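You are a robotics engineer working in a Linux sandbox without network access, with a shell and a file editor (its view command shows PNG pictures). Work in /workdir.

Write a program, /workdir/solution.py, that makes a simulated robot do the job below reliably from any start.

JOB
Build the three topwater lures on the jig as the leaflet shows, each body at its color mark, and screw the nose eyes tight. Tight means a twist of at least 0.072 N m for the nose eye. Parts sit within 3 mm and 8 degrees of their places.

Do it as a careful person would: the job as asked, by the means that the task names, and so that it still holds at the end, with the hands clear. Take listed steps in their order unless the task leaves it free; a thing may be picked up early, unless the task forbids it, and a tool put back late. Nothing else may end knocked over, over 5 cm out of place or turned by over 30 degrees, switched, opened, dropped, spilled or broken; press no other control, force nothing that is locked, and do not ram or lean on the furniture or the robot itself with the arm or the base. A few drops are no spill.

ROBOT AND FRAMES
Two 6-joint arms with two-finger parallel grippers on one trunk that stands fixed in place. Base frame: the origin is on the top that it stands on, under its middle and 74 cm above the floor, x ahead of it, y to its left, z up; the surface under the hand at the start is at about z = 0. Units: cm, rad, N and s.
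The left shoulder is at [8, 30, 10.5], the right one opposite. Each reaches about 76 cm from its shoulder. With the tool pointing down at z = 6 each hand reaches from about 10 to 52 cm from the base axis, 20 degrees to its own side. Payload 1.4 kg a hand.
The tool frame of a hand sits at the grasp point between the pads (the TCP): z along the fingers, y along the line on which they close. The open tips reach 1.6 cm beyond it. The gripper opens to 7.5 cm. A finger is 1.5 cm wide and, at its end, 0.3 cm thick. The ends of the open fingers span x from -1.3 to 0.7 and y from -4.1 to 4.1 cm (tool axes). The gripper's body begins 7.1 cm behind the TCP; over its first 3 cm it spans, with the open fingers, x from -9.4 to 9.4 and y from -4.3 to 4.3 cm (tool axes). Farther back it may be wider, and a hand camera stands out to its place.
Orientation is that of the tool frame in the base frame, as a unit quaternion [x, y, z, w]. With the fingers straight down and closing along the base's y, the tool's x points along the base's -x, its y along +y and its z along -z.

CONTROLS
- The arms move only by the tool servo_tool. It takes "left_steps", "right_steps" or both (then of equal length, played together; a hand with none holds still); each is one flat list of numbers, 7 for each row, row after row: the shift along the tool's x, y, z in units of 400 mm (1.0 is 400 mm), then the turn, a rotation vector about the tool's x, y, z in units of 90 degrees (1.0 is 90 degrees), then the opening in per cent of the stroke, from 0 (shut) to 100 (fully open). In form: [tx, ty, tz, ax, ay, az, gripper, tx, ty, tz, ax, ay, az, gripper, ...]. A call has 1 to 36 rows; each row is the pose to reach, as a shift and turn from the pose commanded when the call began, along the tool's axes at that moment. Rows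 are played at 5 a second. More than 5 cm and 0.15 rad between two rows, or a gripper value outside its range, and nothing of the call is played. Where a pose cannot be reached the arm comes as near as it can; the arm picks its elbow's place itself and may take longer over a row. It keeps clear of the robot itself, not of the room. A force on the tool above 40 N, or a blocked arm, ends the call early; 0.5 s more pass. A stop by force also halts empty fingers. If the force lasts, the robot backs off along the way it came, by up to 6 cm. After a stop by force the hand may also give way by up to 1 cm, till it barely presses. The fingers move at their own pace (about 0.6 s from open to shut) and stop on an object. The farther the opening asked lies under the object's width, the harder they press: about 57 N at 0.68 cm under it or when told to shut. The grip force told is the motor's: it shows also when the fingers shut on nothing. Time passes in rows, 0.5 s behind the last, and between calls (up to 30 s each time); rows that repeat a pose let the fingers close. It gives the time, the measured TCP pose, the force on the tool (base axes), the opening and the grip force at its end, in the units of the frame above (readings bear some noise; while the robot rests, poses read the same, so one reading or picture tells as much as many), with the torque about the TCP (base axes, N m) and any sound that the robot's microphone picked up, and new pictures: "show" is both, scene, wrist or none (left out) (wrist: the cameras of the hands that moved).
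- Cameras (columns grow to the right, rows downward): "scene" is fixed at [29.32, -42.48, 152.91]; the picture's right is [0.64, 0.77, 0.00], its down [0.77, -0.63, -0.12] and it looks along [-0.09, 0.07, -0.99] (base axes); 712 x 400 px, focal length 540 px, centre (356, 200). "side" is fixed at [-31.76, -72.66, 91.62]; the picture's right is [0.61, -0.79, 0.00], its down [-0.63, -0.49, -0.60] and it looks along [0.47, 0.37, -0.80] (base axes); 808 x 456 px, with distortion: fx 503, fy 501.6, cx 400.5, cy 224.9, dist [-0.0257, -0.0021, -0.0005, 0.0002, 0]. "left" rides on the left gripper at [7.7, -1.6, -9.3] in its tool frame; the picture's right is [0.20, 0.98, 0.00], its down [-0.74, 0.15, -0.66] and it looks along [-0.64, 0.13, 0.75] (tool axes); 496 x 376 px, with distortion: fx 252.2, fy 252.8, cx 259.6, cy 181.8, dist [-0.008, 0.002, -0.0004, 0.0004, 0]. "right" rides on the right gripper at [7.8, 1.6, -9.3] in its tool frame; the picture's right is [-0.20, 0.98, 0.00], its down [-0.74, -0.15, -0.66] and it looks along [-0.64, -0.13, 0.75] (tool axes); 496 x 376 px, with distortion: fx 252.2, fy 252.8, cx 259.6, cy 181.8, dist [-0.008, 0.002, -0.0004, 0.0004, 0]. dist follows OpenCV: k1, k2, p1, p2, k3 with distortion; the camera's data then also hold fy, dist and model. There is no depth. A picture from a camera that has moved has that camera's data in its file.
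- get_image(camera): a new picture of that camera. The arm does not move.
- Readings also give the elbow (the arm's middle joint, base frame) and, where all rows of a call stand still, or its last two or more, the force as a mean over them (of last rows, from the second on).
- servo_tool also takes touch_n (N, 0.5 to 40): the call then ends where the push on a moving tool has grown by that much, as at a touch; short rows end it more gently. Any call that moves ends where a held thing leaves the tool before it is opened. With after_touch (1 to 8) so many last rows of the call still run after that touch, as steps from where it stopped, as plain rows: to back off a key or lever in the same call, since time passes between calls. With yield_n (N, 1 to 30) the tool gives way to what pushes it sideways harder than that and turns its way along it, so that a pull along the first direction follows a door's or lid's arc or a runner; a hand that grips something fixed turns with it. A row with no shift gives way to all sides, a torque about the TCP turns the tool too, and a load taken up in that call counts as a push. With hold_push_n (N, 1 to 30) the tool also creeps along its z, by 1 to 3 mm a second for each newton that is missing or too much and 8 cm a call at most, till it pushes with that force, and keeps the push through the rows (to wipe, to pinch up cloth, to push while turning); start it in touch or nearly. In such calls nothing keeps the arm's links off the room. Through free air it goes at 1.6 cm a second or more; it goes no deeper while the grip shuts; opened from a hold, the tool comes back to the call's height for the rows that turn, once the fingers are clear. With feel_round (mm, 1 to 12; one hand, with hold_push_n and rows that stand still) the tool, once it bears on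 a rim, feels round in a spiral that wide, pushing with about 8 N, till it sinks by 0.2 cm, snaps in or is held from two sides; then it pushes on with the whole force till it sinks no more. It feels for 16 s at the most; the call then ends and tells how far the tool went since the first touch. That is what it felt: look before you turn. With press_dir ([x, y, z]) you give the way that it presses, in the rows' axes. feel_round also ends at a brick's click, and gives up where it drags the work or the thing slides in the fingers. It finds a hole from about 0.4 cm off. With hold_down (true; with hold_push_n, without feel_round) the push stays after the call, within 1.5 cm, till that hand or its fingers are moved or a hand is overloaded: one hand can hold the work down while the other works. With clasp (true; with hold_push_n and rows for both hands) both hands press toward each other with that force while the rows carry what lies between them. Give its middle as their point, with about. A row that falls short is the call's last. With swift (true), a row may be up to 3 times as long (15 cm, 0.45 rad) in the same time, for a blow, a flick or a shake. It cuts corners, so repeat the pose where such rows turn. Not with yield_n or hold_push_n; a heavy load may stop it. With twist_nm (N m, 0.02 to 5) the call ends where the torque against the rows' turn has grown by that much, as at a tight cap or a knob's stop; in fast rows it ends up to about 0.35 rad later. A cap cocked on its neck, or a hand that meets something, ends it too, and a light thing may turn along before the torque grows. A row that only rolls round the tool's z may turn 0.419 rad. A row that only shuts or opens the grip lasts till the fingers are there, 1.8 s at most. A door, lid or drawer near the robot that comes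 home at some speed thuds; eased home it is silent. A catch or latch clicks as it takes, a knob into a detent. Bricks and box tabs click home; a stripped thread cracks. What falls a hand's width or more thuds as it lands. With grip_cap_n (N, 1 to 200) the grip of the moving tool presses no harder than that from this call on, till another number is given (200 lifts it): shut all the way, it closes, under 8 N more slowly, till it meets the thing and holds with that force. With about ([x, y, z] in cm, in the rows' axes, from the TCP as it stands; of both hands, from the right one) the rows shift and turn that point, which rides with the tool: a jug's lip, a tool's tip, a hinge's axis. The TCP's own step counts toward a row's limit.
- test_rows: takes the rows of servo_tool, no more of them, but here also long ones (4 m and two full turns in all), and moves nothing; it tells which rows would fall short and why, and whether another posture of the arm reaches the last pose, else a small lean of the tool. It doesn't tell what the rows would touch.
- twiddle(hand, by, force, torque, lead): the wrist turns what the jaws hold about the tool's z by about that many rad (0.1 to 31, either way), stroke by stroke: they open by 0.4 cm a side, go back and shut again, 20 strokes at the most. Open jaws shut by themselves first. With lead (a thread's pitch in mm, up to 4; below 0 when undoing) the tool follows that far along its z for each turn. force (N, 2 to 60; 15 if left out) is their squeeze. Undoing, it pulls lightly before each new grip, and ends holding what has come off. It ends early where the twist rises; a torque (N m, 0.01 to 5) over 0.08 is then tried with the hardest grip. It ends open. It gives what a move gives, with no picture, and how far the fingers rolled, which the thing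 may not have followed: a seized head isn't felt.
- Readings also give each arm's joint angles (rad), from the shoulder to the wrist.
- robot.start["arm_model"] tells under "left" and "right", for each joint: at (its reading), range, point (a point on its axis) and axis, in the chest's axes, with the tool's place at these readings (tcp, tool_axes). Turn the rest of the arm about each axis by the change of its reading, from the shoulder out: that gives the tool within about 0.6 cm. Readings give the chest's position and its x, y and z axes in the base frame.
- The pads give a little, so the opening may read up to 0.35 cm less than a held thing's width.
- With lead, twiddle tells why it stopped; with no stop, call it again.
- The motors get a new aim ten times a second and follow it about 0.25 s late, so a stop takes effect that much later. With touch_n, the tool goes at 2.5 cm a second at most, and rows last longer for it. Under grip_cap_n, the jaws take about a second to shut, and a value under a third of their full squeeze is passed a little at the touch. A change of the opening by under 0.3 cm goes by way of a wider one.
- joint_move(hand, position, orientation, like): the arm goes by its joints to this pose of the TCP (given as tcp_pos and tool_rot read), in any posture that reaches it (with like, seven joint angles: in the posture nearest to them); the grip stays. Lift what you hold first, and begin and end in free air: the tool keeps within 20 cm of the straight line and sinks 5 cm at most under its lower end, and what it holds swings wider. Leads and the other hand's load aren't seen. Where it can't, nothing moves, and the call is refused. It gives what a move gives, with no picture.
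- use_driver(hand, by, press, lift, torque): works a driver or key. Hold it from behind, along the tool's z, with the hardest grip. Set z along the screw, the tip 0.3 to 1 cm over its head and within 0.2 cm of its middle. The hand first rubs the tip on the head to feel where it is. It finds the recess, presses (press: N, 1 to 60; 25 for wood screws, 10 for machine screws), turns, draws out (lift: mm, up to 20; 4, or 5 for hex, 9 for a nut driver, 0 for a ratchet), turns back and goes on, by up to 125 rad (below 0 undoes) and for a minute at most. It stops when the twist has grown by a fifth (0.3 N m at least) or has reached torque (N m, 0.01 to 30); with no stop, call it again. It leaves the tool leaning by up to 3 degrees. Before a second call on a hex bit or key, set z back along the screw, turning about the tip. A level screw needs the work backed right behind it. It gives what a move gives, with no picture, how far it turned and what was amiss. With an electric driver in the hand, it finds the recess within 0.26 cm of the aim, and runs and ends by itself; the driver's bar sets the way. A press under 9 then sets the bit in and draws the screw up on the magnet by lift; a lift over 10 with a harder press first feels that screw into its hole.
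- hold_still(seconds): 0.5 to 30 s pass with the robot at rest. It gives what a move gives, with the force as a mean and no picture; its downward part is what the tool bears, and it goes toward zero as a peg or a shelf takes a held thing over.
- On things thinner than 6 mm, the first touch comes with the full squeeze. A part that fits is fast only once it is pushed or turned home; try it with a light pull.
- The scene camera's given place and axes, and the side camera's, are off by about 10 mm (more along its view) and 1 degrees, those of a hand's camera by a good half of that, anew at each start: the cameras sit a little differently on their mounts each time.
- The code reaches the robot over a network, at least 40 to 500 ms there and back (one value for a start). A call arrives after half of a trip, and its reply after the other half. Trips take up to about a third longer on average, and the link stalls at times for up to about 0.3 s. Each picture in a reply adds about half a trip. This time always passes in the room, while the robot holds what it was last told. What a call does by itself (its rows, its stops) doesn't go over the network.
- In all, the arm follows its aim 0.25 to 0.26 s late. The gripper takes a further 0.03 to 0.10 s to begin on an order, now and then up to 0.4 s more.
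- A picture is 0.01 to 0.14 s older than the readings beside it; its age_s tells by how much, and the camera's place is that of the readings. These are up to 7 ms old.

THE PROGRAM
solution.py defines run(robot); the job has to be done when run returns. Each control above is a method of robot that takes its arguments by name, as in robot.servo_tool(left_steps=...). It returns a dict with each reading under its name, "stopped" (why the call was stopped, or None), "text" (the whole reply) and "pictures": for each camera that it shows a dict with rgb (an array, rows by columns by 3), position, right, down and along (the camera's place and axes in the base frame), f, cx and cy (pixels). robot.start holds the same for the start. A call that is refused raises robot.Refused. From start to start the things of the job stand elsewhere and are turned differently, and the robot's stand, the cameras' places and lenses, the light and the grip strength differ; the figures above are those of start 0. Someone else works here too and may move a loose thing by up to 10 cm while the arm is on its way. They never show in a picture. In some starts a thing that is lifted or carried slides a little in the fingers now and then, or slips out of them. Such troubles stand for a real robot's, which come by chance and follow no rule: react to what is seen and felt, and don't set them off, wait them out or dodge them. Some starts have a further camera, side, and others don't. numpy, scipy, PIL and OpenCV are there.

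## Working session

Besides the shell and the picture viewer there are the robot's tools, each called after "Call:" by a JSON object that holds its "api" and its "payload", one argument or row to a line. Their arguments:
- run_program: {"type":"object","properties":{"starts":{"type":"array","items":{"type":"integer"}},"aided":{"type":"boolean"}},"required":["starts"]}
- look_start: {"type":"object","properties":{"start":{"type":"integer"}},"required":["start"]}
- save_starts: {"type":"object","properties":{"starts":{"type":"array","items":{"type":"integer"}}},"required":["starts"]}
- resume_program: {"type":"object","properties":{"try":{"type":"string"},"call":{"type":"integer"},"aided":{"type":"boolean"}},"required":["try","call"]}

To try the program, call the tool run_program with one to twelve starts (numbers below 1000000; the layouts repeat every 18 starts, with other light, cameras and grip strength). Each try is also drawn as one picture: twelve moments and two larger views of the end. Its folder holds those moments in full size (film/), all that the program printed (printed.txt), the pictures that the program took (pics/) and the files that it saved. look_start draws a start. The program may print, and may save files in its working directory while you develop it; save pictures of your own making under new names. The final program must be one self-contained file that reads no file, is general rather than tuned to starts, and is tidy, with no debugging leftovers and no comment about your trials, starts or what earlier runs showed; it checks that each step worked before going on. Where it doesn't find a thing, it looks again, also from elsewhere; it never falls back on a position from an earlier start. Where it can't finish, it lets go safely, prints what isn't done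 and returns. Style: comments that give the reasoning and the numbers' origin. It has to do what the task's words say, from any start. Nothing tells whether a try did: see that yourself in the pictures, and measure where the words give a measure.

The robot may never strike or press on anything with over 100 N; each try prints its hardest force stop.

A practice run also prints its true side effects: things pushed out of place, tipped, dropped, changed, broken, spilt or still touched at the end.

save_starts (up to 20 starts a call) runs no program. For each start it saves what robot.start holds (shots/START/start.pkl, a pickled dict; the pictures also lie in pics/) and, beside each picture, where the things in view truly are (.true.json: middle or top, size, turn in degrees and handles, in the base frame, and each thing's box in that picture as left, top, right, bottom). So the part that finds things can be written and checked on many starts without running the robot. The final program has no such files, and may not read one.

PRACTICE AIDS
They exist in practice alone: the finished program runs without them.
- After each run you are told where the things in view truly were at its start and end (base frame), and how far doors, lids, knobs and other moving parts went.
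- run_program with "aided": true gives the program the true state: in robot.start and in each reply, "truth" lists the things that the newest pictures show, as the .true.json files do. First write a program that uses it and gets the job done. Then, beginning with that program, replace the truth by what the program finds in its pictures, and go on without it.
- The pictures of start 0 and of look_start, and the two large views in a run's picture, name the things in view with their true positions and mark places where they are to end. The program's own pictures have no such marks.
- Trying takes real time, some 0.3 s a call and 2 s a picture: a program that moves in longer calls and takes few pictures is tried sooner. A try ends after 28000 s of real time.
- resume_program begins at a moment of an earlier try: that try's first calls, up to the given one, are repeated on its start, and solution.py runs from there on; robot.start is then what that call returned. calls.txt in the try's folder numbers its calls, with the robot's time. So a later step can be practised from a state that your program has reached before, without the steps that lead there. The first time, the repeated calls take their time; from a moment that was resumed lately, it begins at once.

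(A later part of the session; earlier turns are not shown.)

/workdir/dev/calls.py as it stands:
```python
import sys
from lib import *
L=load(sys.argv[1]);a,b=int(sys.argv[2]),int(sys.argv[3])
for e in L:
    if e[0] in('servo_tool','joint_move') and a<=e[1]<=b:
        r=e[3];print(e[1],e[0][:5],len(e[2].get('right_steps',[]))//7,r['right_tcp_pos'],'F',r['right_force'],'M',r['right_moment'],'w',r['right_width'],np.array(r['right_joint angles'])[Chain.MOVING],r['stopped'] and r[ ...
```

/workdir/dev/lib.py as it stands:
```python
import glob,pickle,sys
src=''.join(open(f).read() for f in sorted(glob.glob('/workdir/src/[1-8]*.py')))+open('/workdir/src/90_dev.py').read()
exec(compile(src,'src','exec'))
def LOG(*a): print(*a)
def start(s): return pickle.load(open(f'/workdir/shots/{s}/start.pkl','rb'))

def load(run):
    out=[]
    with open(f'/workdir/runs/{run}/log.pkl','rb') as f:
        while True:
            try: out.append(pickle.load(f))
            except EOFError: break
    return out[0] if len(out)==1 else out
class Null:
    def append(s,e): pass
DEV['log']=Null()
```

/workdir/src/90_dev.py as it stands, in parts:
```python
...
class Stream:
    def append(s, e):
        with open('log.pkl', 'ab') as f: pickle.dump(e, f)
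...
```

Call:
{"api": "run_program", "payload": {
  "starts": [44,45,46,47,48,49,50,51,52,53,54,55],
  "aided": true
}}

```text
start 44: the program ran to its end; ended at 1114 s after 597 calls; force stops 0; side effects: none; picture: runs/019_start44/film.png
truly, at the start (base frame, cm): lure jig middle [26.0, -35.0, 1.1], turned -90.0 degrees; lure shaft middle [28.5, -2.2, 7.2], turned -101.0 degrees; propeller middle [28.2, -66.5, 3.2], turned -72.0 degrees; white lure body middle [20.8, -7.3, 4.3], turned -101.0 degrees; red lure head middle [13.2, -12.4, 3.4], turned -101.0 degrees; lure shaft middle [27.2, -8.6, 7.2], turned -101.0 degrees; propeller middle [30.3, -73.0, 3.2], turned -72.0 degrees; orange lure body middle [19.5, -13.7, 3.8], turned -101.0 degrees; propeller middle [34.2, -64.5, 3.2], turned -72.0 degrees; black lure head middle [15.7, 0.3, 3.4], turned -101.0 degrees; lure shaft middle [25.9, -15.0, 7.2], turned -101.0 degrees; propeller middle [36.3, -71.0, 3.2], turned -72.0 degrees; red bead middle [23.5, -74.7, 3.3], turned -72.0 degrees; green lure body middle [22.1, -0.9, 4.3], turned -101.0 degrees; yellow lure head middle [14.5, -6.0, 3.4], turned -101.0 degrees; nose eye middle [23.8, -60.6, 4.0], turned -72.0 degrees
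truly, at the end (base frame, cm): lure jig middle [26.0, -35.0, 1.1], turned -90.0 degrees; lure shaft middle [26.6, -26.5, 7.5], turned -90.0 degrees; propeller middle [26.5, -26.5, 4.1], turned 93.0 degrees; white lure body middle [26.6, -26.5, 8.1], turned -147.0 degrees; red lure head middle [26.6, -26.5, 12.0], turned -86.0 degrees; lure shaft middle [26.6, -35.0, 7.5], turned -90.0 degrees; propeller middle [26.6, -34.9, 4.1], turned -89.0 degrees; orange lure body middle [26.6, -35.0, 7.6], turned -166.0 degrees; propeller middle [26.6, -35.0, 10.0], turned -91.0 degrees; black lure head middle [26.6, -35.0, 12.0], turned -91.0 degrees; lure shaft middle [26.6, -43.5, 7.5], turned -91.0 degrees; propeller middle [26.6, -43.5, 4.1], turned -86.0 degrees; green lure body middle [26.6, -43.5, 8.1], turned 171.0 degrees; yellow lure head middle [26.6, -43.4, 12.0], turned 92.0 degrees; nose eye middle [26.6, -43.5, 14.9], turned -39.0 degrees; nose eye middle [26.6, -35.0, 14.9], turned -30.0 degrees

start 45: the program ran to its end; ended at 1085 s after 528 calls; force stops 0; side effects: none; picture: runs/019_start45/film.png
truly, at the start (base frame, cm): lure jig middle [21.0, -35.0, 1.1], turned -90.0 degrees; lure shaft middle [23.9, -3.0, 7.2], turned -88.0 degrees; propeller middle [17.3, -62.0, 3.2], turned -110.0 degrees; red bead middle [13.0, -53.3, 3.3], turned -110.0 degrees; white lure body middle [17.6, -9.8, 4.3], turned -88.0 degrees; red lure head middle [11.4, -16.6, 3.4], turned -88.0 degrees; lure shaft middle [24.1, -9.5, 7.2], turned -88.0 degrees; propeller middle [15.0, -68.4, 3.2], turned -110.0 degrees; red bead middle [10.8, -59.4, 3.3], turned -110.0 degrees; orange lure body middle [17.9, -16.3, 3.8], turned -88.0 degrees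; propeller middle [23.2, -64.2, 3.2], turned -110.0 degrees; black lure head middle [10.9, -3.6, 3.4], turned -88.0 degrees; lure shaft middle [24.4, -16.0, 7.2], turned -88.0 degrees; propeller middle [20.9, -70.6, 3.2], turned -110.0 degrees; red bead middle [8.6, -65.6, 3.3], turned -110.0 degrees; green lure body middle [17.4, -3.3, 4.3], turned -88.0 degrees
truly, at the end (base frame, cm): lure jig middle [21.0, -35.0, 1.1], turned -90.0 degrees; lure shaft middle [21.6, -26.5, 7.5], turned -93.0 degrees; propeller middle [21.6, -26.4, 4.1], turned 88.0 degrees; red bead middle [21.6, -43.4, 5.1], turned -70.0 degrees; white lure body middle [21.5, -26.5, 8.1], turned -145.0 degrees; red lure head middle [21.5, -26.5, 12.0], turned -92.0 degrees; propeller middle [21.6, -34.9, 4.1], turned -85.0 degrees; red bead middle [21.5, -34.9, 5.1], turned -45.0 degrees; propeller middle [21.6, -35.0, 10.0], turned -85.0 degrees; black lure head middle [21.6, -35.0, 12.0], turned -83.0 degrees; propeller middle [21.5, -43.5, 4.1], turned -89.0 degrees; red bead middle [21.5, -26.5, 5.1], turned -14.0 degrees; green lure body middle [21.5, -43.5, 8.1], turned 158.0 degrees; yellow lure head middle [21.5, -43.5, 12.0], turned 90.0 degrees; nose eye middle [21.6, -43.5, 14.9], turned -41.0 degrees; nose eye middle [21.6, -35.0, 14.9], turned -35.0 degrees
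Stopped: a pose is out of reach. Not done: eye at white

start 46: the program ran to its end; ended at 1103 s after 572 calls; force stops 0; side effects: none; picture: runs/019_start46/film.png
truly, at the start (base frame, cm): lure jig middle [21.0, -35.0, 1.1], turned -90.0 degrees; lure shaft middle [31.9, -1.5, 7.2], turned -82.0 degrees; propeller middle [30.0, -63.3, 3.2], turned -100.0 degrees; white lure body middle [26.4, -8.9, 4.3], turned -82.0 degrees; red lure head middle [20.9, -16.3, 3.4], turned -82.0 degrees; lure shaft middle [32.8, -8.0, 7.2], turned -82.0 degrees; propeller middle [28.8, -70.0, 3.2], turned -100.0 degrees; orange lure body middle [27.3, -15.3, 3.8], turned -82.0 degrees; propeller middle [36.2, -64.3, 3.2], turned -100.0 degrees; black lure head middle [19.0, -3.4, 3.4], turned -82.0 degrees; lure shaft middle [33.7, -14.4, 7.2], turned -82.0 degrees; propeller middle [35.0, -71.0, 3.2], turned -100.0 degrees; green lure body middle [25.4, -2.5, 4.3], turned -82.0 degrees; yellow lure head middle [19.9, -9.8, 3.4], turned -82.0 degrees; nose eye middle [28.9, -56.0, 4.0], turned -100.0 degrees; nose eye middle [33.1, -56.7, 4.0], turned -100.0 degrees
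truly, at the end (base frame, cm): lure jig middle [21.0, -35.0, 1.1], turned -90.0 degrees; lure shaft middle [21.6, -26.5, 7.5], turned -90.0 degrees; propeller middle [21.6, -26.5, 4.1], turned 91.0 degrees; white lure body middle [21.5, -26.5, 8.1], turned -121.0 degrees; red lure head middle [21.5, -26.5, 12.0], turned -90.0 degrees; lure shaft middle [21.6, -35.0, 7.5], turned -92.0 degrees; propeller middle [21.6, -35.0, 4.1], turned -93.0 degrees; orange lure body middle [21.6, -35.0, 7.6], turned -134.0 degrees; propeller middle [21.6, -35.0, 10.0], turned -91.0 degrees; black lure head middle [21.6, -35.0, 12.0], turned -90.0 degrees; lure shaft middle [21.6, -43.5, 7.5], turned -89.0 degrees; propeller middle [21.6, -43.5, 4.1], turned -92.0 degrees; green lure body middle [21.5, -43.5, 8.1], turned 177.0 degrees; yellow lure head middle [21.5, -43.5, 12.0], turned 88.0 degrees; nose eye middle [21.6, -43.5, 14.9], turned -59.0 degrees; nose eye middle [21.6, -35.0, 14.9], turned -41.0 degrees

start 47: the program ran to its end; ended at 1053 s after 559 calls; force stops 0; side effects: none; picture: runs/019_start47/film.png
truly, at the start (base frame, cm): lure jig middle [21.0, -35.0, 1.1], turned -90.0 degrees; lure shaft middle [30.3, -1.9, 7.2], turned -100.0 degrees; propeller middle [27.5, -65.3, 3.2], turned -97.0 degrees; red bead middle [21.4, -57.8, 3.3], turned -97.0 degrees; white lure body middle [22.8, -7.2, 4.3], turned -100.0 degrees; red lure head middle [15.3, -12.5, 3.4], turned -100.0 degrees; lure shaft middle [29.2, -8.3, 7.2], turned -100.0 degrees; propeller middle [26.7, -72.1, 3.2], turned -97.0 degrees; red bead middle [20.6, -64.2, 3.3], turned -97.0 degrees; orange lure body middle [21.7, -13.6, 3.8], turned -100.0 degrees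; propeller middle [33.8, -66.1, 3.2], turned -97.0 degrees; black lure head middle [17.5, 0.3, 3.4], turned -100.0 degrees; lure shaft middle [28.1, -14.7, 7.2], turned -100.0 degrees; propeller middle [32.9, -72.9, 3.2], turned -97.0 degrees; red bead middle [19.8, -70.7, 3.3], turned -97.0 degrees; green lure body middle [23.9, -0.8, 4.3], turned -100.0 degrees
truly, at the end (base frame, cm): lure jig middle [21.0, -35.0, 1.1], turned -90.0 degrees; lure shaft middle [21.6, -26.5, 7.5], turned -90.0 degrees; propeller middle [21.5, -26.5, 4.1], turned 94.0 degrees; red bead middle [21.6, -43.4, 5.1], turned -80.0 degrees; white lure body middle [21.5, -26.5, 8.1], turned -149.0 degrees; red lure head middle [21.5, -26.5, 12.0], turned -87.0 degrees; lure shaft middle [21.6, -35.0, 7.5], turned -92.0 degrees; propeller middle [21.5, -35.0, 4.1], turned -92.0 degrees; red bead middle [21.6, -34.9, 5.1], turned -50.0 degrees; orange lure body middle [21.5, -35.0, 7.6], turned 178.0 degrees; propeller middle [21.5, -35.0, 10.0], turned -91.0 degrees; black lure head middle [21.5, -35.0, 12.0], turned -91.0 degrees; lure shaft middle [21.6, -43.5, 7.5], turned -90.0 degrees; propeller middle [21.6, -43.5, 4.1], turned -91.0 degrees; red bead middle [21.6, -26.4, 5.1], turned -17.0 degrees; green lure body middle [21.5, -43.5, 8.1], turned 159.0 degrees

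start 48: the program ran to its end; ended at 139 s after 58 calls; force stops 0; side effects: none; picture: runs/019_start48/film.png
truly, at the start (base frame, cm): lure jig middle [21.0, -35.0, 1.1], turned -90.0 degrees; lure shaft middle [33.3, -1.9, 7.2], turned -95.0 degrees; propeller middle [31.1, -63.4, 3.2], turned -70.0 degrees; red bead middle [22.3, -59.5, 3.3], turned -70.0 degrees; white lure body middle [26.2, -7.7, 4.3], turned -95.0 degrees; red lure head middle [19.2, -13.6, 3.4], turned -95.0 degrees; lure shaft middle [32.7, -8.3, 7.2], turned -95.0 degrees; propeller middle [33.4, -69.8, 3.2], turned -70.0 degrees; red bead middle [24.4, -65.6, 3.3], turned -70.0 degrees; orange lure body middle [25.6, -14.2, 3.8], turned -95.0 degrees; propeller middle [37.0, -61.3, 3.2], turned -70.0 degrees; black lure head middle [20.3, -0.7, 3.4], turned -95.0 degrees; lure shaft middle [32.1, -14.8, 7.2], turned -95.0 degrees; propeller middle [39.3, -67.7, 3.2], turned -70.0 degrees; red bead middle [26.6, -71.7, 3.3], turned -70.0 degrees; green lure body middle [26.8, -1.3, 4.3], turned -95.0 degrees
truly, at the end (base frame, cm): lure jig middle [21.0, -35.0, 1.1], turned -90.0 degrees; lure shaft middle [33.3, -1.9, 7.2], turned -95.0 degrees; propeller middle [31.1, -63.4, 3.2], turned -70.0 degrees; red bead middle [22.3, -59.5, 3.3], turned -70.0 degrees; white lure body middle [26.2, -7.8, 4.3], turned -95.0 degrees; red lure head middle [19.1, -13.7, 3.4], turned -95.0 degrees; lure shaft middle [32.7, -8.4, 7.2], turned -95.0 degrees; propeller middle [33.4, -69.8, 3.2], turned -70.0 degrees; red bead middle [24.4, -65.6, 3.3], turned -70.0 degrees; orange lure body middle [25.6, -14.3, 3.8], turned -95.0 degrees; propeller middle [37.0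, -61.3, 3.2], turned -70.0 degrees; black lure head middle [20.3, -0.8, 3.4], turned -95.0 degrees; lure shaft middle [32.1, -14.9, 7.2], turned -95.0 degrees; propeller middle [39.3, -67.7, 3.2], turned -70.0 degrees; red bead middle [26.6, -71.7, 3.3], turned -70.0 degrees; green lure body middle [26.8, -1.4, 4.3], turned -95.0 degrees
Stopped: the fingers shut to 0.34 cm, not on the shaft. Not done: shaft at green, shaft at orange, shaft at white, propeller at green, propeller at orange, propeller at white, bead at green, bead at orange, bead at white, body at green, body at orange, body at white, propeller at orange, head at green, head at orange, head at white, eye at green, eye at orange, eye at white

start 49: the program ran to its end; ended at 1103 s after 595 calls; force stops 0; side effects: none; picture: runs/019_start49/film.png
truly, at the start (base frame, cm): lure jig middle [26.0, -35.0, 1.1], turned -90.0 degrees; lure shaft middle [26.4, -1.1, 7.2], turned -79.0 degrees; propeller middle [22.4, -64.0, 3.2], turned -84.0 degrees; red bead middle [14.7, -58.0, 3.3], turned -84.0 degrees; white lure body middle [21.3, -8.8, 4.3], turned -79.0 degrees; red lure head middle [16.3, -16.4, 3.4], turned -79.0 degrees; lure shaft middle [27.7, -7.5, 7.2], turned -79.0 degrees; propeller middle [23.0, -70.7, 3.2], turned -84.0 degrees; red bead middle [15.4, -64.5, 3.3], turned -84.0 degrees; orange lure body middle [22.6, -15.1, 3.8], turned -79.0 degrees; propeller middle [28.6, -63.4, 3.2], turned -84.0 degrees; black lure head middle [13.7, -3.7, 3.4], turned -79.0 degrees; lure shaft middle [29.0, -13.8, 7.2], turned -79.0 degrees; propeller middle [29.3, -70.1, 3.2], turned -84.0 degrees; red bead middle [16.0, -70.9, 3.3], turned -84.0 degrees;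 green lure body middle [20.0, -2.4, 4.3], turned -79.0 degrees
truly, at the end (base frame, cm): lure jig middle [26.0, -35.0, 1.1], turned -90.0 degrees; lure shaft middle [26.6, -26.5, 7.5], turned -91.0 degrees; propeller middle [26.6, -26.5, 4.1], turned 88.0 degrees; red bead middle [26.6, -43.5, 5.1], turned -45.0 degrees; white lure body middle [26.5, -26.5, 8.1], turned -124.0 degrees; red lure head middle [26.5, -26.5, 12.0], turned -93.0 degrees; lure shaft middle [26.6, -35.0, 7.5], turned -91.0 degrees; propeller middle [26.6, -34.9, 4.1], turned -88.0 degrees; red bead middle [26.6, -34.9, 5.1], turned -29.0 degrees; orange lure body middle [26.5, -35.0, 7.6], turned -121.0 degrees; propeller middle [26.6, -34.9, 10.0], turned -90.0 degrees; black lure head middle [26.6, -35.0, 12.0], turned -88.0 degrees; propeller middle [26.7, -43.4, 4.1], turned -97.0 degrees; red bead middle [26.6, -26.5, 5.1], turned -10.0 degrees; green lure body middle [26.6, -43.5, 8.1], turned -177.0 degrees; yellow lure head middle [26.6, -43.5, 12.0], turned 85.0 degrees

start 50: the program ran to its end; ended at 1213 s after 595 calls; force stops 0; side effects: none; picture: runs/019_start50/film.png
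truly, at the start (base frame, cm): lure jig middle [21.0, -35.0, 1.1], turned -90.0 degrees; lure shaft middle [26.6, -3.6, 7.2], turned -92.0 degrees; propeller middle [33.7, -63.1, 3.2], turned -107.0 degrees; red bead middle [28.9, -54.7, 3.3], turned -107.0 degrees; white lure body middle [19.9, -9.8, 4.3], turned -92.0 degrees; red lure head middle [13.1, -16.0, 3.4], turned -92.0 degrees; lure shaft middle [26.4, -10.1, 7.2], turned -92.0 degrees; propeller middle [31.7, -69.6, 3.2], turned -107.0 degrees; red bead middle [27.0, -60.9, 3.3], turned -107.0 degrees; orange lure body middle [19.6, -16.3, 3.8], turned -92.0 degrees; propeller middle [39.7, -64.9, 3.2], turned -107.0 degrees; black lure head middle [13.6, -3.1, 3.4], turned -92.0 degrees; lure shaft middle [26.1, -16.6, 7.2], turned -92.0 degrees; propeller middle [37.7, -71.5, 3.2], turned -107.0 degrees; red bead middle [25.2, -67.1, 3.3], turned -107.0 degrees; green lure body middle [20.1, -3.3, 4.3], turned -92.0 degrees
truly, at the end (base frame, cm): lure jig middle [21.0, -35.0, 1.1], turned -90.0 degrees; lure shaft middle [21.6, -26.5, 7.5], turned -90.0 degrees; propeller middle [21.6, -26.6, 4.1], turned 95.0 degrees; white lure body middle [21.5, -26.5, 8.1], turned -147.0 degrees; red lure head middle [21.5, -26.6, 12.0], turned -87.0 degrees; lure shaft middle [21.6, -35.0, 7.5], turned -91.0 degrees; propeller middle [21.5, -35.0, 10.0], turned -85.0 degrees; red bead middle [21.6, -34.9, 5.1], turned -65.0 degrees; orange lure body middle [21.5, -35.0, 7.6], turned -128.0 degrees; propeller middle [21.6, -35.0, 4.1], turned -84.0 degrees; black lure head middle [21.5, -35.0, 12.0], turned -86.0 degrees; lure shaft middle [21.6, -43.5, 7.5], turned -90.0 degrees; propeller middle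 [21.7, -43.6, 4.1], turned -91.0 degrees; red bead middle [21.5, -26.6, 5.1], turned -30.0 degrees; green lure body middle [21.6, -43.6, 8.1], turned 162.0 degrees; yellow lure head middle [21.6, -43.6, 12.0], turned 90.0 degrees

start 51: the program ran to its end; ended at 1379 s after 590 calls; force stops 0; side effects: none; picture: runs/019_start51/film.png
truly, at the start (base frame, cm): lure jig middle [21.0, -35.0, 1.1], turned -90.0 degrees; lure shaft middle [39.8, -4.1, 7.2], turned -96.0 degrees; propeller middle [21.9, -65.6, 3.2], turned -59.0 degrees; red bead middle [12.5, -63.5, 3.3], turned -59.0 degrees; white lure body middle [32.6, -9.9, 4.3], turned -96.0 degrees; red lure head middle [25.5, -15.8, 3.4], turned -96.0 degrees; lure shaft middle [39.1, -10.6, 7.2], turned -96.0 degrees; propeller middle [25.5, -71.4, 3.2], turned -59.0 degrees; red bead middle [15.9, -69.0, 3.3], turned -59.0 degrees; orange lure body middle [32.0, -16.4, 3.8], turned -96.0 degrees; propeller middle [27.3, -62.3, 3.2], turned -59.0 degrees; black lure head middle [26.8, -2.8, 3.4], turned -96.0 degrees; lure shaft middle [38.5, -17.1, 7.2], turned -96.0 degrees; propeller middle [30.8, -68.1, 3.2], turned -59.0 degrees; red bead middle [19.2, -74.6, 3.3], turned -59.0 degrees; green lure body middle [33.3, -3.5, 4.3], turned -96.0 degrees
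truly, at the end (base frame, cm): lure jig middle [21.0, -35.0, 1.1], turned -90.0 degrees; lure shaft middle [21.6, -26.5, 7.5], turned -90.0 degrees; propeller middle [21.5, -35.0, 10.0], turned -88.0 degrees; red bead middle [21.6, -43.5, 5.1], turned -23.0 degrees; white lure body middle [21.5, -26.5, 8.1], turned -117.0 degrees; red lure head middle [21.5, -26.5, 12.0], turned -89.0 degrees; lure shaft middle [21.6, -35.0, 7.5], turned -90.0 degrees; propeller middle [21.6, -43.4, 4.1], turned -92.0 degrees; red bead middle [21.6, -35.0, 5.1], turned 3.0 degrees; orange lure body middle [21.5, -35.0, 7.6], turned -127.0 degrees; propeller middle [21.6, -26.4, 4.1], turned 89.0 degrees; black lure head middle [21.5, -35.0, 12.0], turned -88.0 degrees; lure shaft middle [21.6, -43.5, 7.5], turned -91.0 degrees; propeller middle [21.5, -35.0, 4.1], turned -87.0 degrees; red bead middle [21.5, -26.5, 5.1], turned 18.0 degrees; green lure body middle [21.6, -43.5, 8.1], turned 177.0 degrees

start 52: the program ran to its end; ended at 1229 s after 633 calls; force stops 0; side effects: none; picture: runs/019_start52/film.png
truly, at the start (base frame, cm): lure jig middle [31.1, -32.5, 1.1], turned 135.0 degrees; lure shaft middle [50.1, -63.7, 7.2], turned 134.0 degrees; propeller middle [15.6, -7.6, 3.2], turned 135.0 degrees; red bead middle [25.3, -7.4, 3.3], turned 135.0 degrees; white lure body middle [50.3, -54.5, 4.3], turned 134.0 degrees; red lure head middle [50.5, -45.3, 3.4], turned 134.0 degrees; lure shaft middle [45.6, -59.0, 7.2], turned 134.0 degrees; propeller middle [10.8, -2.8, 3.2], turned 135.0 degrees; red bead middle [20.7, -2.8, 3.3], turned 135.0 degrees; orange lure body middle [45.8, -49.8, 3.8], turned 134.0 degrees; propeller middle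 [11.1, -12.1, 3.2], turned 135.0 degrees; black lure head middle [59.5, -54.7, 3.4], turned 134.0 degrees; lure shaft middle [41.1, -54.3, 7.2], turned 134.0 degrees; propeller middle [6.3, -7.3, 3.2], turned 135.0 degrees; red bead middle [16.1, 1.8, 3.3], turned 135.0 degrees; green lure body middle [54.8, -59.2, 4.3], turned 134.0 degrees
truly, at the end (base frame, cm): lure jig middle [31.1, -32.5, 1.1], turned 135.0 degrees; lure shaft middle [36.7, -39.0, 7.5], turned 133.0 degrees; propeller middle [36.7, -38.9, 4.1], turned -51.0 degrees; red bead middle [24.6, -27.0, 5.1], turned 83.0 degrees; white lure body middle [36.6, -39.0, 8.1], turned 140.0 degrees; red lure head middle [36.6, -39.0, 12.0], turned 133.0 degrees; lure shaft middle [30.7, -33.0, 7.5], turned 135.0 degrees; propeller middle [30.6, -33.0, 4.1], turned -48.0 degrees; red bead middle [30.7, -33.0, 5.1], turned 61.0 degrees; orange lure body middle [30.7, -33.0, 7.6], turned 150.0 degrees; propeller middle [24.7, -27.0, 4.1], turned -44.0 degrees; black lure head middle [30.6, -33.0, 12.0], turned 132.0 degrees; lure shaft middle [24.7, -27.0, 7.5], turned 135.0 degrees; propeller middle [30.6, -33.0, 10.0], turned -51.0 degrees; red bead middle [36.7, -39.0, 5.1], turned 39.0 degrees; green lure body middle [24.6, -27.0, 8.1], turned 145.0 degrees

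start 53: the program ran to its end; ended at 124 s after 53 calls; force stops 0; side effects: none; picture: runs/019_start53/film.png
truly, at the start (base frame, cm): lure jig middle [21.0, -35.0, 1.1], turned -90.0 degrees; lure shaft middle [26.0, -2.2, 7.2], turned -98.0 degrees; propeller middle [21.3, -64.7, 3.2], turned -56.0 degrees; red bead middle [11.7, -63.1, 3.3], turned -56.0 degrees; white lure body middle [18.6, -7.7, 4.3], turned -98.0 degrees; red lure head middle [11.3, -13.2, 3.4], turned -98.0 degrees; lure shaft middle [25.1, -8.7, 7.2], turned -98.0 degrees; propeller middle [25.1, -70.4, 3.2], turned -56.0 degrees; red bead middle [15.4, -68.5, 3.3], turned -56.0 degrees; orange lure body middle [17.7, -14.2, 3.8], turned -98.0 degrees; propeller middle [26.5, -61.2, 3.2], turned -56.0 degrees; black lure head middle [13.1, -0.4, 3.4], turned -98.0 degrees; lure shaft middle [24.1, -15.1, 7.2], turned -98.0 degrees; propeller middle [30.3, -66.9, 3.2], turned -56.0 degrees; red bead middle [19.0, -73.9, 3.3], turned -56.0 degrees; green lure body middle [19.6, -1.3, 4.3], turned -98.0 degrees
truly, at the end (base frame, cm): lure jig middle [21.0, -35.0, 1.1], turned -90.0 degrees; lure shaft middle [26.0, -2.2, 7.2], turned -98.0 degrees; propeller middle [21.3, -64.7, 3.2], turned -56.0 degrees; red bead middle [11.7, -63.1, 3.3], turned -56.0 degrees; white lure body middle [18.6, -7.7, 4.3], turned -98.0 degrees; red lure head middle [11.3, -13.2, 3.4], turned -98.0 degrees; lure shaft middle [25.1, -8.7, 7.2], turned -98.0 degrees; propeller middle [25.1, -70.4, 3.2], turned -56.0 degrees; red bead middle [15.4, -68.5, 3.3], turned -56.0 degrees; orange lure body middle [17.7, -14.2, 3.8], turned -98.0 degrees; propeller middle [26.5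, -61.2, 3.2], turned -56.0 degrees; black lure head middle [13.1, -0.4, 3.4], turned -98.0 degrees; lure shaft middle [24.2, -15.1, 7.2], turned -98.0 degrees; propeller middle [30.3, -66.9, 3.2], turned -56.0 degrees; red bead middle [19.0, -73.9, 3.3], turned -56.0 degrees; green lure body middle [19.6, -1.3, 4.3], turned -98.0 degrees
Stopped: the fingers shut to 0.77 cm, not on the shaft. Not done: shaft at green, shaft at orange, shaft at white, propeller at green, propeller at orange, propeller at white, bead at green, bead at orange, bead at white, body at green, body at orange, body at white, propeller at orange, head at green, head at orange, head at white, eye at green, eye at orange, eye at white

start 54: the program ran to its end; ended at 1092 s after 571 calls; force stops 0; side effects: none; picture: runs/019_start54/film.png
truly, at the start (base frame, cm): lure jig middle [21.0, -35.0, 1.1], turned -90.0 degrees; lure shaft middle [29.9, -2.9, 7.2], turned -109.0 degrees; propeller middle [19.5, -66.6, 3.2], turned -95.0 degrees; red bead middle [13.1, -59.4, 3.3], turned -95.0 degrees; white lure body middle [21.6, -6.9, 4.3], turned -109.0 degrees; red lure head middle [13.4, -11.0, 3.4], turned -109.0 degrees; lure shaft middle [27.8, -9.1, 7.2], turned -109.0 degrees; propeller middle [18.9, -73.4, 3.2], turned -95.0 degrees; red bead middle [12.5, -65.8, 3.3], turned -95.0 degrees; orange lure body middle [19.5, -13.1, 3.8], turned -109.0 degrees; propeller middle [25.8, -67.2, 3.2], turned -95.0 degrees; black lure head middle [17.6, 1.3, 3.4], turned -109.0 degrees; lure shaft middle [25.6, -15.2, 7.2], turned -109.0 degrees; propeller middle [25.2, -74.0, 3.2], turned -95.0 degrees; red bead middle [12.0, -72.3, 3.3], turned -95.0 degrees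; green lure body middle [23.7, -0.8, 4.3], turned -109.0 degrees
truly, at the end (base frame, cm): lure jig middle [21.0, -35.0, 1.1], turned -90.0 degrees; lure shaft middle [21.6, -26.5, 7.5], turned -90.0 degrees; propeller middle [21.5, -26.5, 4.1], turned 92.0 degrees; red bead middle [21.6, -43.5, 5.1], turned -70.0 degrees; white lure body middle [21.5, -26.5, 8.1], turned -149.0 degrees; red lure head middle [21.5, -26.5, 12.0], turned -89.0 degrees; lure shaft middle [21.6, -35.0, 7.5], turned -91.0 degrees; propeller middle [21.6, -35.0, 4.1], turned -89.0 degrees; red bead middle [21.6, -35.0, 5.1], turned -44.0 degrees; orange lure body middle [21.5, -35.0, 7.6], turned 178.0 degrees; propeller middle [21.5, -35.0, 10.0], turned -91.0 degrees; black lure head middle [21.5, -35.0, 12.0], turned -91.0 degrees; propeller middle [21.6, -43.5, 4.1], turned -94.0 degrees; red bead middle [21.6, -26.5, 5.1], turned 4.0 degrees; green lure body middle [21.6, -43.6, 8.1], turned 144.0 degrees; yellow lure head middle [21.6, -43.6, 12.0], turned 85.0 degrees

start 55: the program ran to its end; ended at 197 s after 97 calls; force stops 0; side effects: none; picture: runs/019_start55/film.png
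truly, at the start (base frame, cm): lure jig middle [21.0, -35.0, 1.1], turned -90.0 degrees; lure shaft middle [25.6, -0.5, 7.2], turned -96.0 degrees; propeller middle [30.8, -63.5, 3.2], turned -71.0 degrees; red bead middle [22.1, -59.4, 3.3], turned -71.0 degrees; white lure body middle [18.5, -6.3, 4.3], turned -96.0 degrees; red lure head middle [11.4, -12.2, 3.4], turned -96.0 degrees; lure shaft middle [25.0, -6.9, 7.2], turned -96.0 degrees; propeller middle [33.0, -69.9, 3.2], turned -71.0 degrees; red bead middle [24.1, -65.5, 3.3], turned -71.0 degrees; orange lure body middle [17.9, -12.8, 3.8], turned -96.0 degrees; propeller middle [36.8, -61.5, 3.2], turned -71.0 degrees; black lure head middle [12.7, 0.8, 3.4], turned -96.0 degrees; lure shaft middle [24.3, -13.4, 7.2], turned -96.0 degrees; propeller middle [39.0, -67.9, 3.2], turned -71.0 degrees; red bead middle [26.2, -71.7, 3.3], turned -71.0 degrees; green lure body middle [19.1, 0.2, 4.3], turned -96.0 degrees
truly, at the end (base frame, cm): lure jig middle [21.0, -35.0, 1.1], turned -90.0 degrees; lure shaft middle [25.6, -0.5, 7.2], turned -96.0 degrees; propeller middle [30.8, -63.5, 3.2], turned -71.0 degrees; red bead middle [22.1, -59.4, 3.3], turned -71.0 degrees; white lure body middle [18.5, -6.3, 4.3], turned -96.0 degrees; red lure head middle [11.4, -12.2, 3.4], turned -96.0 degrees; lure shaft middle [24.9, -6.9, 7.2], turned -97.0 degrees; propeller middle [33.0, -69.9, 3.2], turned -71.0 degrees; red bead middle [24.1, -65.5, 3.3], turned -71.0 degrees; orange lure body middle [17.9, -12.8, 3.8], turned -96.0 degrees; propeller middle [36.8, -61.5, 3.2], turned -71.0 degrees; black lure head middle [12.7, 0.8, 3.4], turned -96.0 degrees; lure shaft middle [21.6, -43.5, 7.5],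 turned -90.0 degrees; propeller middle [39.0, -67.9, 3.2], turned -71.0 degrees; red bead middle [26.2, -71.7, 3.3], turned -71.0 degrees; green lure body middle [19.1, 0.2, 4.3], turned -96.0 degrees
Stopped: the fingers shut to 0.69 cm, not on the shaft. Not done: shaft at orange, shaft at white, propeller at green, propeller at orange, propeller at white, bead at green, bead at orange, bead at white, body at green, body at orange, body at white, propeller at orange, head at green, head at orange, head at white, eye at green, eye at orange, eye at white
```

```bash
cd /workdir; for r in runs/019_*; do echo $r; grep "RECOVER\|GAVE\|SLID\|servo_tool\|joint_move\|Trace\|NO RETR" $r/log.txt | cut -c1-150 | sed 's/RECOVER Stuck//' | tr '\n' ' ' | cut -c1-1200; echo; done; dev/py dev/calls.py 019_start53 8 16
```

```text
runs/019_start44
[14] ('the fingers shut to 0.34 cm, not on the shaft') [46] ('the fingers shut to 0.41 cm, not on the shaft') [53] ('the fingers shut to 0.35 cm, not on the shaft') [82] ('the fingers shut to 0.38 cm, not on the shaft') [88] ('the fingers shut to 0.32 cm, not on the shaft') [97] ('the fingers shut to 0.32 cm, not on the shaft') 

runs/019_start45
[27] ('the fingers shut to 0.79 cm, not on the shaft') [33] ('the fingers shut to 0.82 cm, not on the shaft') [56] ('the fingers shut to 0.78 cm, not on the shaft') [244] ('the fingers shut to 2.74 cm, not on the body') [504] ('a pose is out of reach') [508] ('a pose is out of reach') [512] ('a pose is out of reach') [516] ('a pose is out of reach') [520] ('a pose is out of reach') [524] GAVE UP a pose is out of reach 

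runs/019_start46
[12] ('the fingers shut to 0.89 cm, not on the shaft') [36] ('the fingers shut to 0.83 cm, not on the shaft') [43] ('the fingers shut to 0.9 cm, not on the shaft') [69] ('the fingers shut to 0.78 cm, not on the shaft') [115] ('the propeller is gripped too high or too low') [504] ('the eye is gripped too high or too low') 

runs/019_start47
[56] ('the fingers shut to 0.76 cm, not on the shaft') [209] ('the fingers shut to 2.62 cm, not on the body') [239] ('the fingers shut to 2.66 cm, not on the body') [266] ('the fingers shut to 2.66 cm, not on the body') 

runs/019_start48
[14] ('the fingers shut to 0.37 cm, not on the shaft') [20] ('the fingers shut to 0.3 cm, not on the shaft') [28] ('the fingers shut to 0.34 cm, not on the shaft') [37] ('the fingers shut to 0.35 cm, not on the shaft') [45] ('the fingers shut to 0.34 cm, not on the shaft') [54] GAVE UP the fingers shut to 0.34 cm, not on the shaft 

runs/019_start49
[11] ('the fingers shut to 0.81 cm, not on the shaft') [20] ('the fingers shut to 0.83 cm, not on the shaft') [26] ('the fingers shut to 0.83 cm, not on the shaft') [35] ('the fingers shut to 0.7 cm, not on the shaft') [41] ('the fingers shut to 0.7 cm, not on the shaft') [67] ('the fingers shut to 0.81 cm, not on the shaft') [74] ('the fingers shut to 0.89 cm, not on the shaft') [80] ('the fingers shut to 0.76 cm, not on the shaft') [87] ('the fingers shut to 0.87 cm, not on the shaft') [113] ('the fingers shut to 0.72 cm, not on the shaft') [265] ('the fingers shut to 2.63 cm, not on the body') 

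runs/019_start50
[14] ('the fingers shut to 0.32 cm, not on the shaft') [41] ('the fingers shut to 0.41 cm, not on the shaft') [47] ('the fingers shut to 0.63 cm, not on the shaft') [55] ('the fingers shut to 0.32 cm, not on the shaft') [62] ('the fingers shut to 0.32 cm, not on the shaft') [89] ('the fingers shut to 0.41 cm, not on the shaft') [247] SLID [526] ('the eye is gripped too high or too low') 

runs/019_start51
[14] ('the fingers shut to 0.81 cm, not on the shaft') [20] ('the fingers shut to 0.75 cm, not on the shaft') [64] ('the fingers shut to 0.78 cm, not on the shaft') [90] ('the fingers shut to 0.6 cm, not on the shaft') [277] ('the fingers shut to 2.65 cm, not on the body') [286] ('the fingers shut to 2.68 cm, not on the body') [295] ('the fingers shut to 2.66 cm, not on the body') 

runs/019_start52
[16] SLID [34] ('the fingers shut to 0.33 cm, not on the shaft') [63] ('the fingers shut to 0.38 cm, not on the shaft') [70] ('the fingers shut to 0.31 cm, not on the shaft') [80] SLID 

runs/019_start53
[14] ('the fingers shut to 0.84 cm, not on the shaft') [23] ('the fingers shut to 0.89 cm, not on the shaft') [31] ('the fingers shut to 0.87 cm, not on the shaft') [37] ('the fingers shut to 0.92 cm, not on the shaft') [43] ('the fingers shut to 0.82 cm, not on the shaft') [49] GAVE UP the fingers shut to 0.77 cm, not on the shaft 

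runs/019_start54
[30] ('the fingers shut to 0.78 cm, not on the shaft') [36] ('the fingers shut to 0.31 cm, not on the shaft') [42] ('the fingers shut to 0.61 cm, not on the shaft') [66] ('the fingers shut to 0.84 cm, not on the shaft') [72] ('the fingers shut to 0.92 cm, not on the shaft') [78] ('the fingers shut to 0.74 cm, not on the shaft') [249] ('the fingers shut to 2.67 cm, not on the body') [277] ('the fingers shut to 2.62 cm, not on the body') 

runs/019_start55
[13] ('the fingers shut to 0.78 cm, not on the shaft') [20] ('the fingers shut to 0.72 cm, not on the shaft') [49] ('the fingers shut to 0.72 cm, not on the shaft') [58] ('the fingers shut to 0.94 cm, not on the shaft') [66] ('the fingers shut to 0.74 cm, not on the shaft') [75] ('the fingers shut to 0.83 cm, not on the shaft') [84] ('the fingers shut to 0.71 cm, not on the shaft') [93] GAVE UP the fingers shut to 0.69 cm, not on the shaft 

8 servo 10 [23.52, -14.74, 9.24] F [-0.6, -0.1, -0.7] M [0.0, -0.02, 0.01] w 2.41 [ 0.73  -0.154  2.079  1.056  1.449 -0.565] None
9 servo 1 [23.48, -14.81, 8.56] F [1.0, 2.3, 1.7] M [-0.04, 0.04, -0.04] w 2.41 [ 0.726 -0.155  2.107  1.028  1.445 -0.567] None
10 servo 1 [23.56, -14.92, 8.21] F [-0.8, 1.0, 1.1] M [-0.1, 0.03, -0.08] w 2.41 [ 0.723 -0.148  2.117  1.016  1.445 -0.576] None
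11 servo 1 [23.61, -14.78, 8.12] F [1.3, 0.8, 2.2] M [-0.02, 0.09, 0.02] w 2.41 [ 0.726 -0.15   2.121  1.005  1.449 -0.569] None
12 servo 1 [23.49, -14.96, 8.16] F [-1.2, 1.2, -1.9] M [-0.01, -0.07, -0.07] w 2.41 [ 0.723 -0.15   2.119  1.016  1.445 -0.569] None
13 servo 1 [23.59, -14.75, 8.15] F [-2.7, -2.5, -3.0] M [0.0, -0.01, 0.02] w 2.41 [ 0.726 -0.148  2.117  1.011  1.445 -0.569] None
14 servo 2 [23.62, -14.82, 8.17] F [1.2, 2.0, 0.6] M [0.01, 0.0, 0.06] w 0.84 [ 0.724 -0.15   2.117  1.011  1.447 -0.567] None
15 servo 2 [23.57, -14.8, 8.17] F [-0.3, -0.1, -1.2] M [0.02, -0.02, -0.03] w 2.45 [ 0.724 -0.15   2.117  1.012  1.443 -0.569] None
16 servo 12 [23.51, -14.91, 17.24] F [1.7, 2.8, 1.3] M [-0.07, -0.01, -0.01] w 2.45 [ 0.728 -0.138  1.747  1.379  1.454 -0.567] None
```

```bash
cd /workdir; sed -n '/^\[49[0-9]\] STEP/,$p' runs/019_start45/log.txt | cut -c1-170 | head -40; dev/py dev/calls.py 019_start45 498 512; for r in runs/019_*; do echo $r $(grep started $r/log.txt | sed 's/.*started//; s/  */ /g'); done
```

```text
498 servo 1 [21.3, -26.35, 15.73] F [2.2, 1.1, 3.1] M [0.0, 0.05, -0.05] w 1.14 [ 0.195 -0.265  1.925  1.478  1.55   0.061] None
499 servo 1 [21.29, -26.31, 15.46] F [3.7, -0.3, 2.2] M [0.01, 0.08, 0.0] w 1.14 [ 0.201 -0.274  1.941  1.463  1.553  0.063] None
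500 servo 14 [21.68, -26.35, 15.54] F [2.6, 0.8, 5.3] M [-0.07, -0.08, 0.12] w 1.14 [-0.063 -0.414  2.032  1.51   1.552  1.337] None
501 servo 2 [21.62, -26.3, 15.44] F [0.1, 0.5, -0.8] M [0.0, 0.01, 0.03] w 2.76 [-0.059 -0.415  2.039  1.51   1.55   1.34 ] None
502 servo 2 [21.61, -26.29, 15.44] F [-0.3, -0.3, -0.2] M [-0.02, -0.01, 0.03] w 3.56 [-0.059 -0.415  2.039  1.51   1.55   1.34 ] None
503 servo 13 [21.21, -26.36, 15.42] F [1.9, 1.1, 2.2] M [-0.04, -0.03, -0.03] w 3.56 [ 0.431 -0.36   1.995  1.492  1.539 -0.955] None
504 servo 2 [21.27, -26.33, 15.42] F [-1.9, -0.6, 0.6] M [-0.05, 0.03, -0.02] w 1.16 [ 0.431 -0.358  1.995  1.491  1.541 -0.955] None
505 servo 2 [21.25, -26.32, 15.42] F [0.0, -0.4, -0.2] M [0.02, 0.03, -0.01] w 2.79 [ 0.433 -0.358  1.995  1.491  1.541 -0.955] None
506 servo 2 [21.25, -26.32, 15.42] F [0.5, 0.1, 1.4] M [0.01, -0.01, 0.04] w 3.59 [ 0.433 -0.358  1.995  1.491  1.541 -0.955] None
507 servo 2 [21.22, -26.37, 15.51] F [0.7, 1.2, -0.2] M [0.0, -0.05, -0.04] w 3.59 [ 0.433 -0.363  1.995  1.492  1.541 -0.955] None
508 servo 2 [21.22, -26.32, 15.5] F [-0.9, -1.1, 0.5] M [0.02, 0.0, -0.02] w 1.18 [ 0.436 -0.363  1.995  1.492  1.541 -0.955] None
509 servo 2 [21.23, -26.32, 15.5] F [-0.3, -0.7, -0.4] M [-0.01, 0.0, 0.03] w 2.76 [ 0.436 -0.363  1.995  1.491  1.541 -0.955] None
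510 servo 2 [21.19, -26.28, 15.49] F [-0.4, -0.7, 1.2] M [-0.01, 0.02, 0.03] w 3.56 [ 0.438 -0.363  1.995  1.491  1.541 -0.953] None
511 servo 2 [21.12, -26.38, 15.5] F [0.1, 0.6, 0.1] M [-0.02, -0.07, -0.01] w 3.56 [ 0.435 -0.363  1.995  1.496  1.539 -0.955] None
512 servo 2 [21.13, -26.37, 15.5] F [0.4, -0.2, 0.2] M [-0.01, 0.0, -0.04] w 1.18 [ 0.435 -0.363  1.995  1.496  1.541 -0.955] None
runs/019_start44 [92.557 0. ] [-0.06 -0.085 13.876] 0.1 [93.144 0. ] [-0.006 -0.118 13.782] 0.01 [90.887 0. ] [ 0.06 -0.103 13.811] 0.08
runs/019_start45 [93.215 0. ] [-0.089 -0.008 13.753] 0.09 [89.765 0. ] [-0.091 0.036 13.834] 0.12 [88.224 0. ] [-0.073 0.081 13.795] 0.12
runs/019_start46 [92.428 0. ] [-0.069 -0.043 13.747] 0.11 [88.313 0. ] [-0.103 -0.03 13.786] 0.08 [85.532 0. ] [-0.044 -0.06 13.863] 0.1
runs/019_start47 [91.208 0. ] [ 0.004 0.074 13.756] 0.08 [87.91 1. ] [ 0. -0.193 13.843] 0.08 [87.956 2. ] [ 0.066 -0.358 13.854] 0.04
runs/019_start48
runs/019_start49 [93.073 0. ] [ 0.012 -0.045 13.777] 0.04 [93.779 0. ] [-0.145 0.004 13.795] 0.07 [90.602 0. ] [-0.073 0.047 13.85 ] 0.08
runs/019_start50 [91.972 0. ] [-0.118 0.051 13.827] 0.08 [88.963 0. ] [-0.044 -0.039 13.823] 0.1 [88.243 1.5 ] [ 0.022 -0.299 13.792] 0.0
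runs/019_start51 [90.396 0. ] [-0.081 -0.015 13.816] 0.08 [87.668 1.5 ] [-0.124 -0.327 13.791] 0.12 [87.56 2.5 ] [ 0.07 -0.433 13.766] 0.08
runs/019_start52 [85.263 0. ] [-0.029 0.002 13.726] 0.06 [91.821 0. ] [-0.035 -0.009 13.891] 0.07 [90.713 0. ] [-0.09 -0.067 13.809] 0.05
runs/019_start53
runs/019_start54 [91.06 0. ] [-0.155 0.049 13.791] 0.07 [88.309 1.5 ] [-0.182 -0.356 13.78 ] 0.06 [88.417 2.5 ] [ 0.051 -0.468 13.787] 0.11
runs/019_start55
```

```bash
cd /workdir; for r in runs/019_*; do echo $r pokes $(grep -c poke $r/log.txt) misses: $(awk '/STEP/{s=$3 $5; n=0} /down 14.15/{n++; if(n>1) printf "%s%d ", s,n}' $r/log.txt) "| low standing:" $(grep standing $r/log.txt | awk '$6/$7<0.55{printf "%s%s-%s:%s/%s ",$1,$3,$5,$6,$7}') "| block fails:" $(grep "block" $r/log.txt | awk '{split($4,a,"/"); if(a[1]<16||a[1]<0.45*a[2]||$8>50) printf "%s%s:%s ",$1,$3,$4}'); done; grep -h -B1 -A1 SLID runs/019_*/log.txt; python3 - <<'E'
import re,glob,numpy as np
E=[]
for f in glob.glob('/workdir/runs/019_*/log.txt'):
    for l in open(f):
        if 'grip error' in l: E.append(np.array(l.split('[')[2].strip(']\n').split(),float))
E=np.array(E);print(len(E),E.mean(0),E.std(0),np.percentile(abs(E),[90,99,100],axis=0))
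E
dev/py dev/yaws.py 019_start{44,45,46,47,49,50,51,52,54} | grep -v shaf | awk '/^0/{printf "\n%s",$0;next}{n=split($NF,a,"@"); m=0; for(i=3;i<=NF;i++){split($i,b,"@"); if(b[1]>4||b[1]<-4)m=1}; if(m) printf "\n%s",$0}'
```

```text
runs/019_start44 pokes 5 misses: | low standing: | block fails:
runs/019_start45 pokes 3 misses: ('eye','white')2 | low standing: | block fails:
runs/019_start46 pokes 3 misses: | low standing: | block fails:
runs/019_start47 pokes 5 misses: | low standing: | block fails:
runs/019_start48 pokes 0 misses: | low standing: | block fails:
runs/019_start49 pokes 3 misses: | low standing: | block fails:
runs/019_start50 pokes 4 misses: | low standing: [242]body-tall:26/48 | block fails:
runs/019_start51 pokes 6 misses: | low standing: [230]body-tall:26/48 | block fails:
runs/019_start52 pokes 3 misses: ('head','orange')2 ('head','orange')3 ('eye','green')2 ('eye','green')3 ('eye','orange')2 | low standing: | block fails: [340]tall:47/63
runs/019_start53 pokes 0 misses: | low standing: | block fails:
runs/019_start54 pokes 3 misses: | low standing: | block fails:
runs/019_start55 pokes 1 misses: | low standing: | block fails:
[247] heldfit body 17 28 [-0.052 -0.034 -0.58  -0.001]
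[247] SLID
[247] held carried body w 2.33 (array([ 0.05, -0.04,  0.64]), 'yaw', -5, 'tilt', 1)
--
[16] heldfit shaft 47 48 [-0.012  0.014 -0.179 -0.017]
[16] SLID
[16] held carried shaft w 0.19 (array([ 0.01, -0.05,  0.21]), 'yaw', -1, 'tilt', 2)
--
[80] heldfit shaft 46 48 [-0.005  0.    -0.212 -0.045]
[80] SLID
[80] held carried shaft w 0.17 (array([ 0.03,  0.01, -0.03]), 'yaw', 2, 'tilt', 1)
175 [0.00541143 0.00301714 0.02198286] [0.08721194 0.04397668 0.07954998] [[0.14    0.0636  0.1192 ]
 [0.26182 0.12042 0.25606]
 [0.352   0.183   0.349  ]]

019_start44
019_start45
   o-head -87@heo313 2@heo323 7@eyo473
   o-prop 69@pro110(z16) 2@pro121(z4) 5@eyo473(z4)
   o-prop2 68@pro272(z16) 1@pro283(z10) 5@eyo473(z10)
019_start46
   g-head 73@heg309 2@heg320 -6@eyg386 -2@eyg428
   g-prop 50@prg94(z16) 1@prg105(z4) -6@eyg386(z4) -2@eyg428(z4)
019_start47
019_start49
   g-prop 59@prg138(z16) -1@prg150(z4) -5@eyg423(z4) -7@eyg467(z4)
019_start50
   o-prop 70@pro144(z16) 4@pro154(z4) 6@eyo516(z4)
   o-prop2 70@pro316(z16) 2@pro325(z10) 5@eyo516(z10)
   w-prop -81@prw164(z16) 5@prw178(z4)
019_start51
019_start52
   o-prop2 39@pro300(z16) -2@pro314(z10) -6@eyo558(z10)
   w-prop 28@prw144(z16) -3@prw159(z4) -7@eyw580(z4)
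019_start54
```

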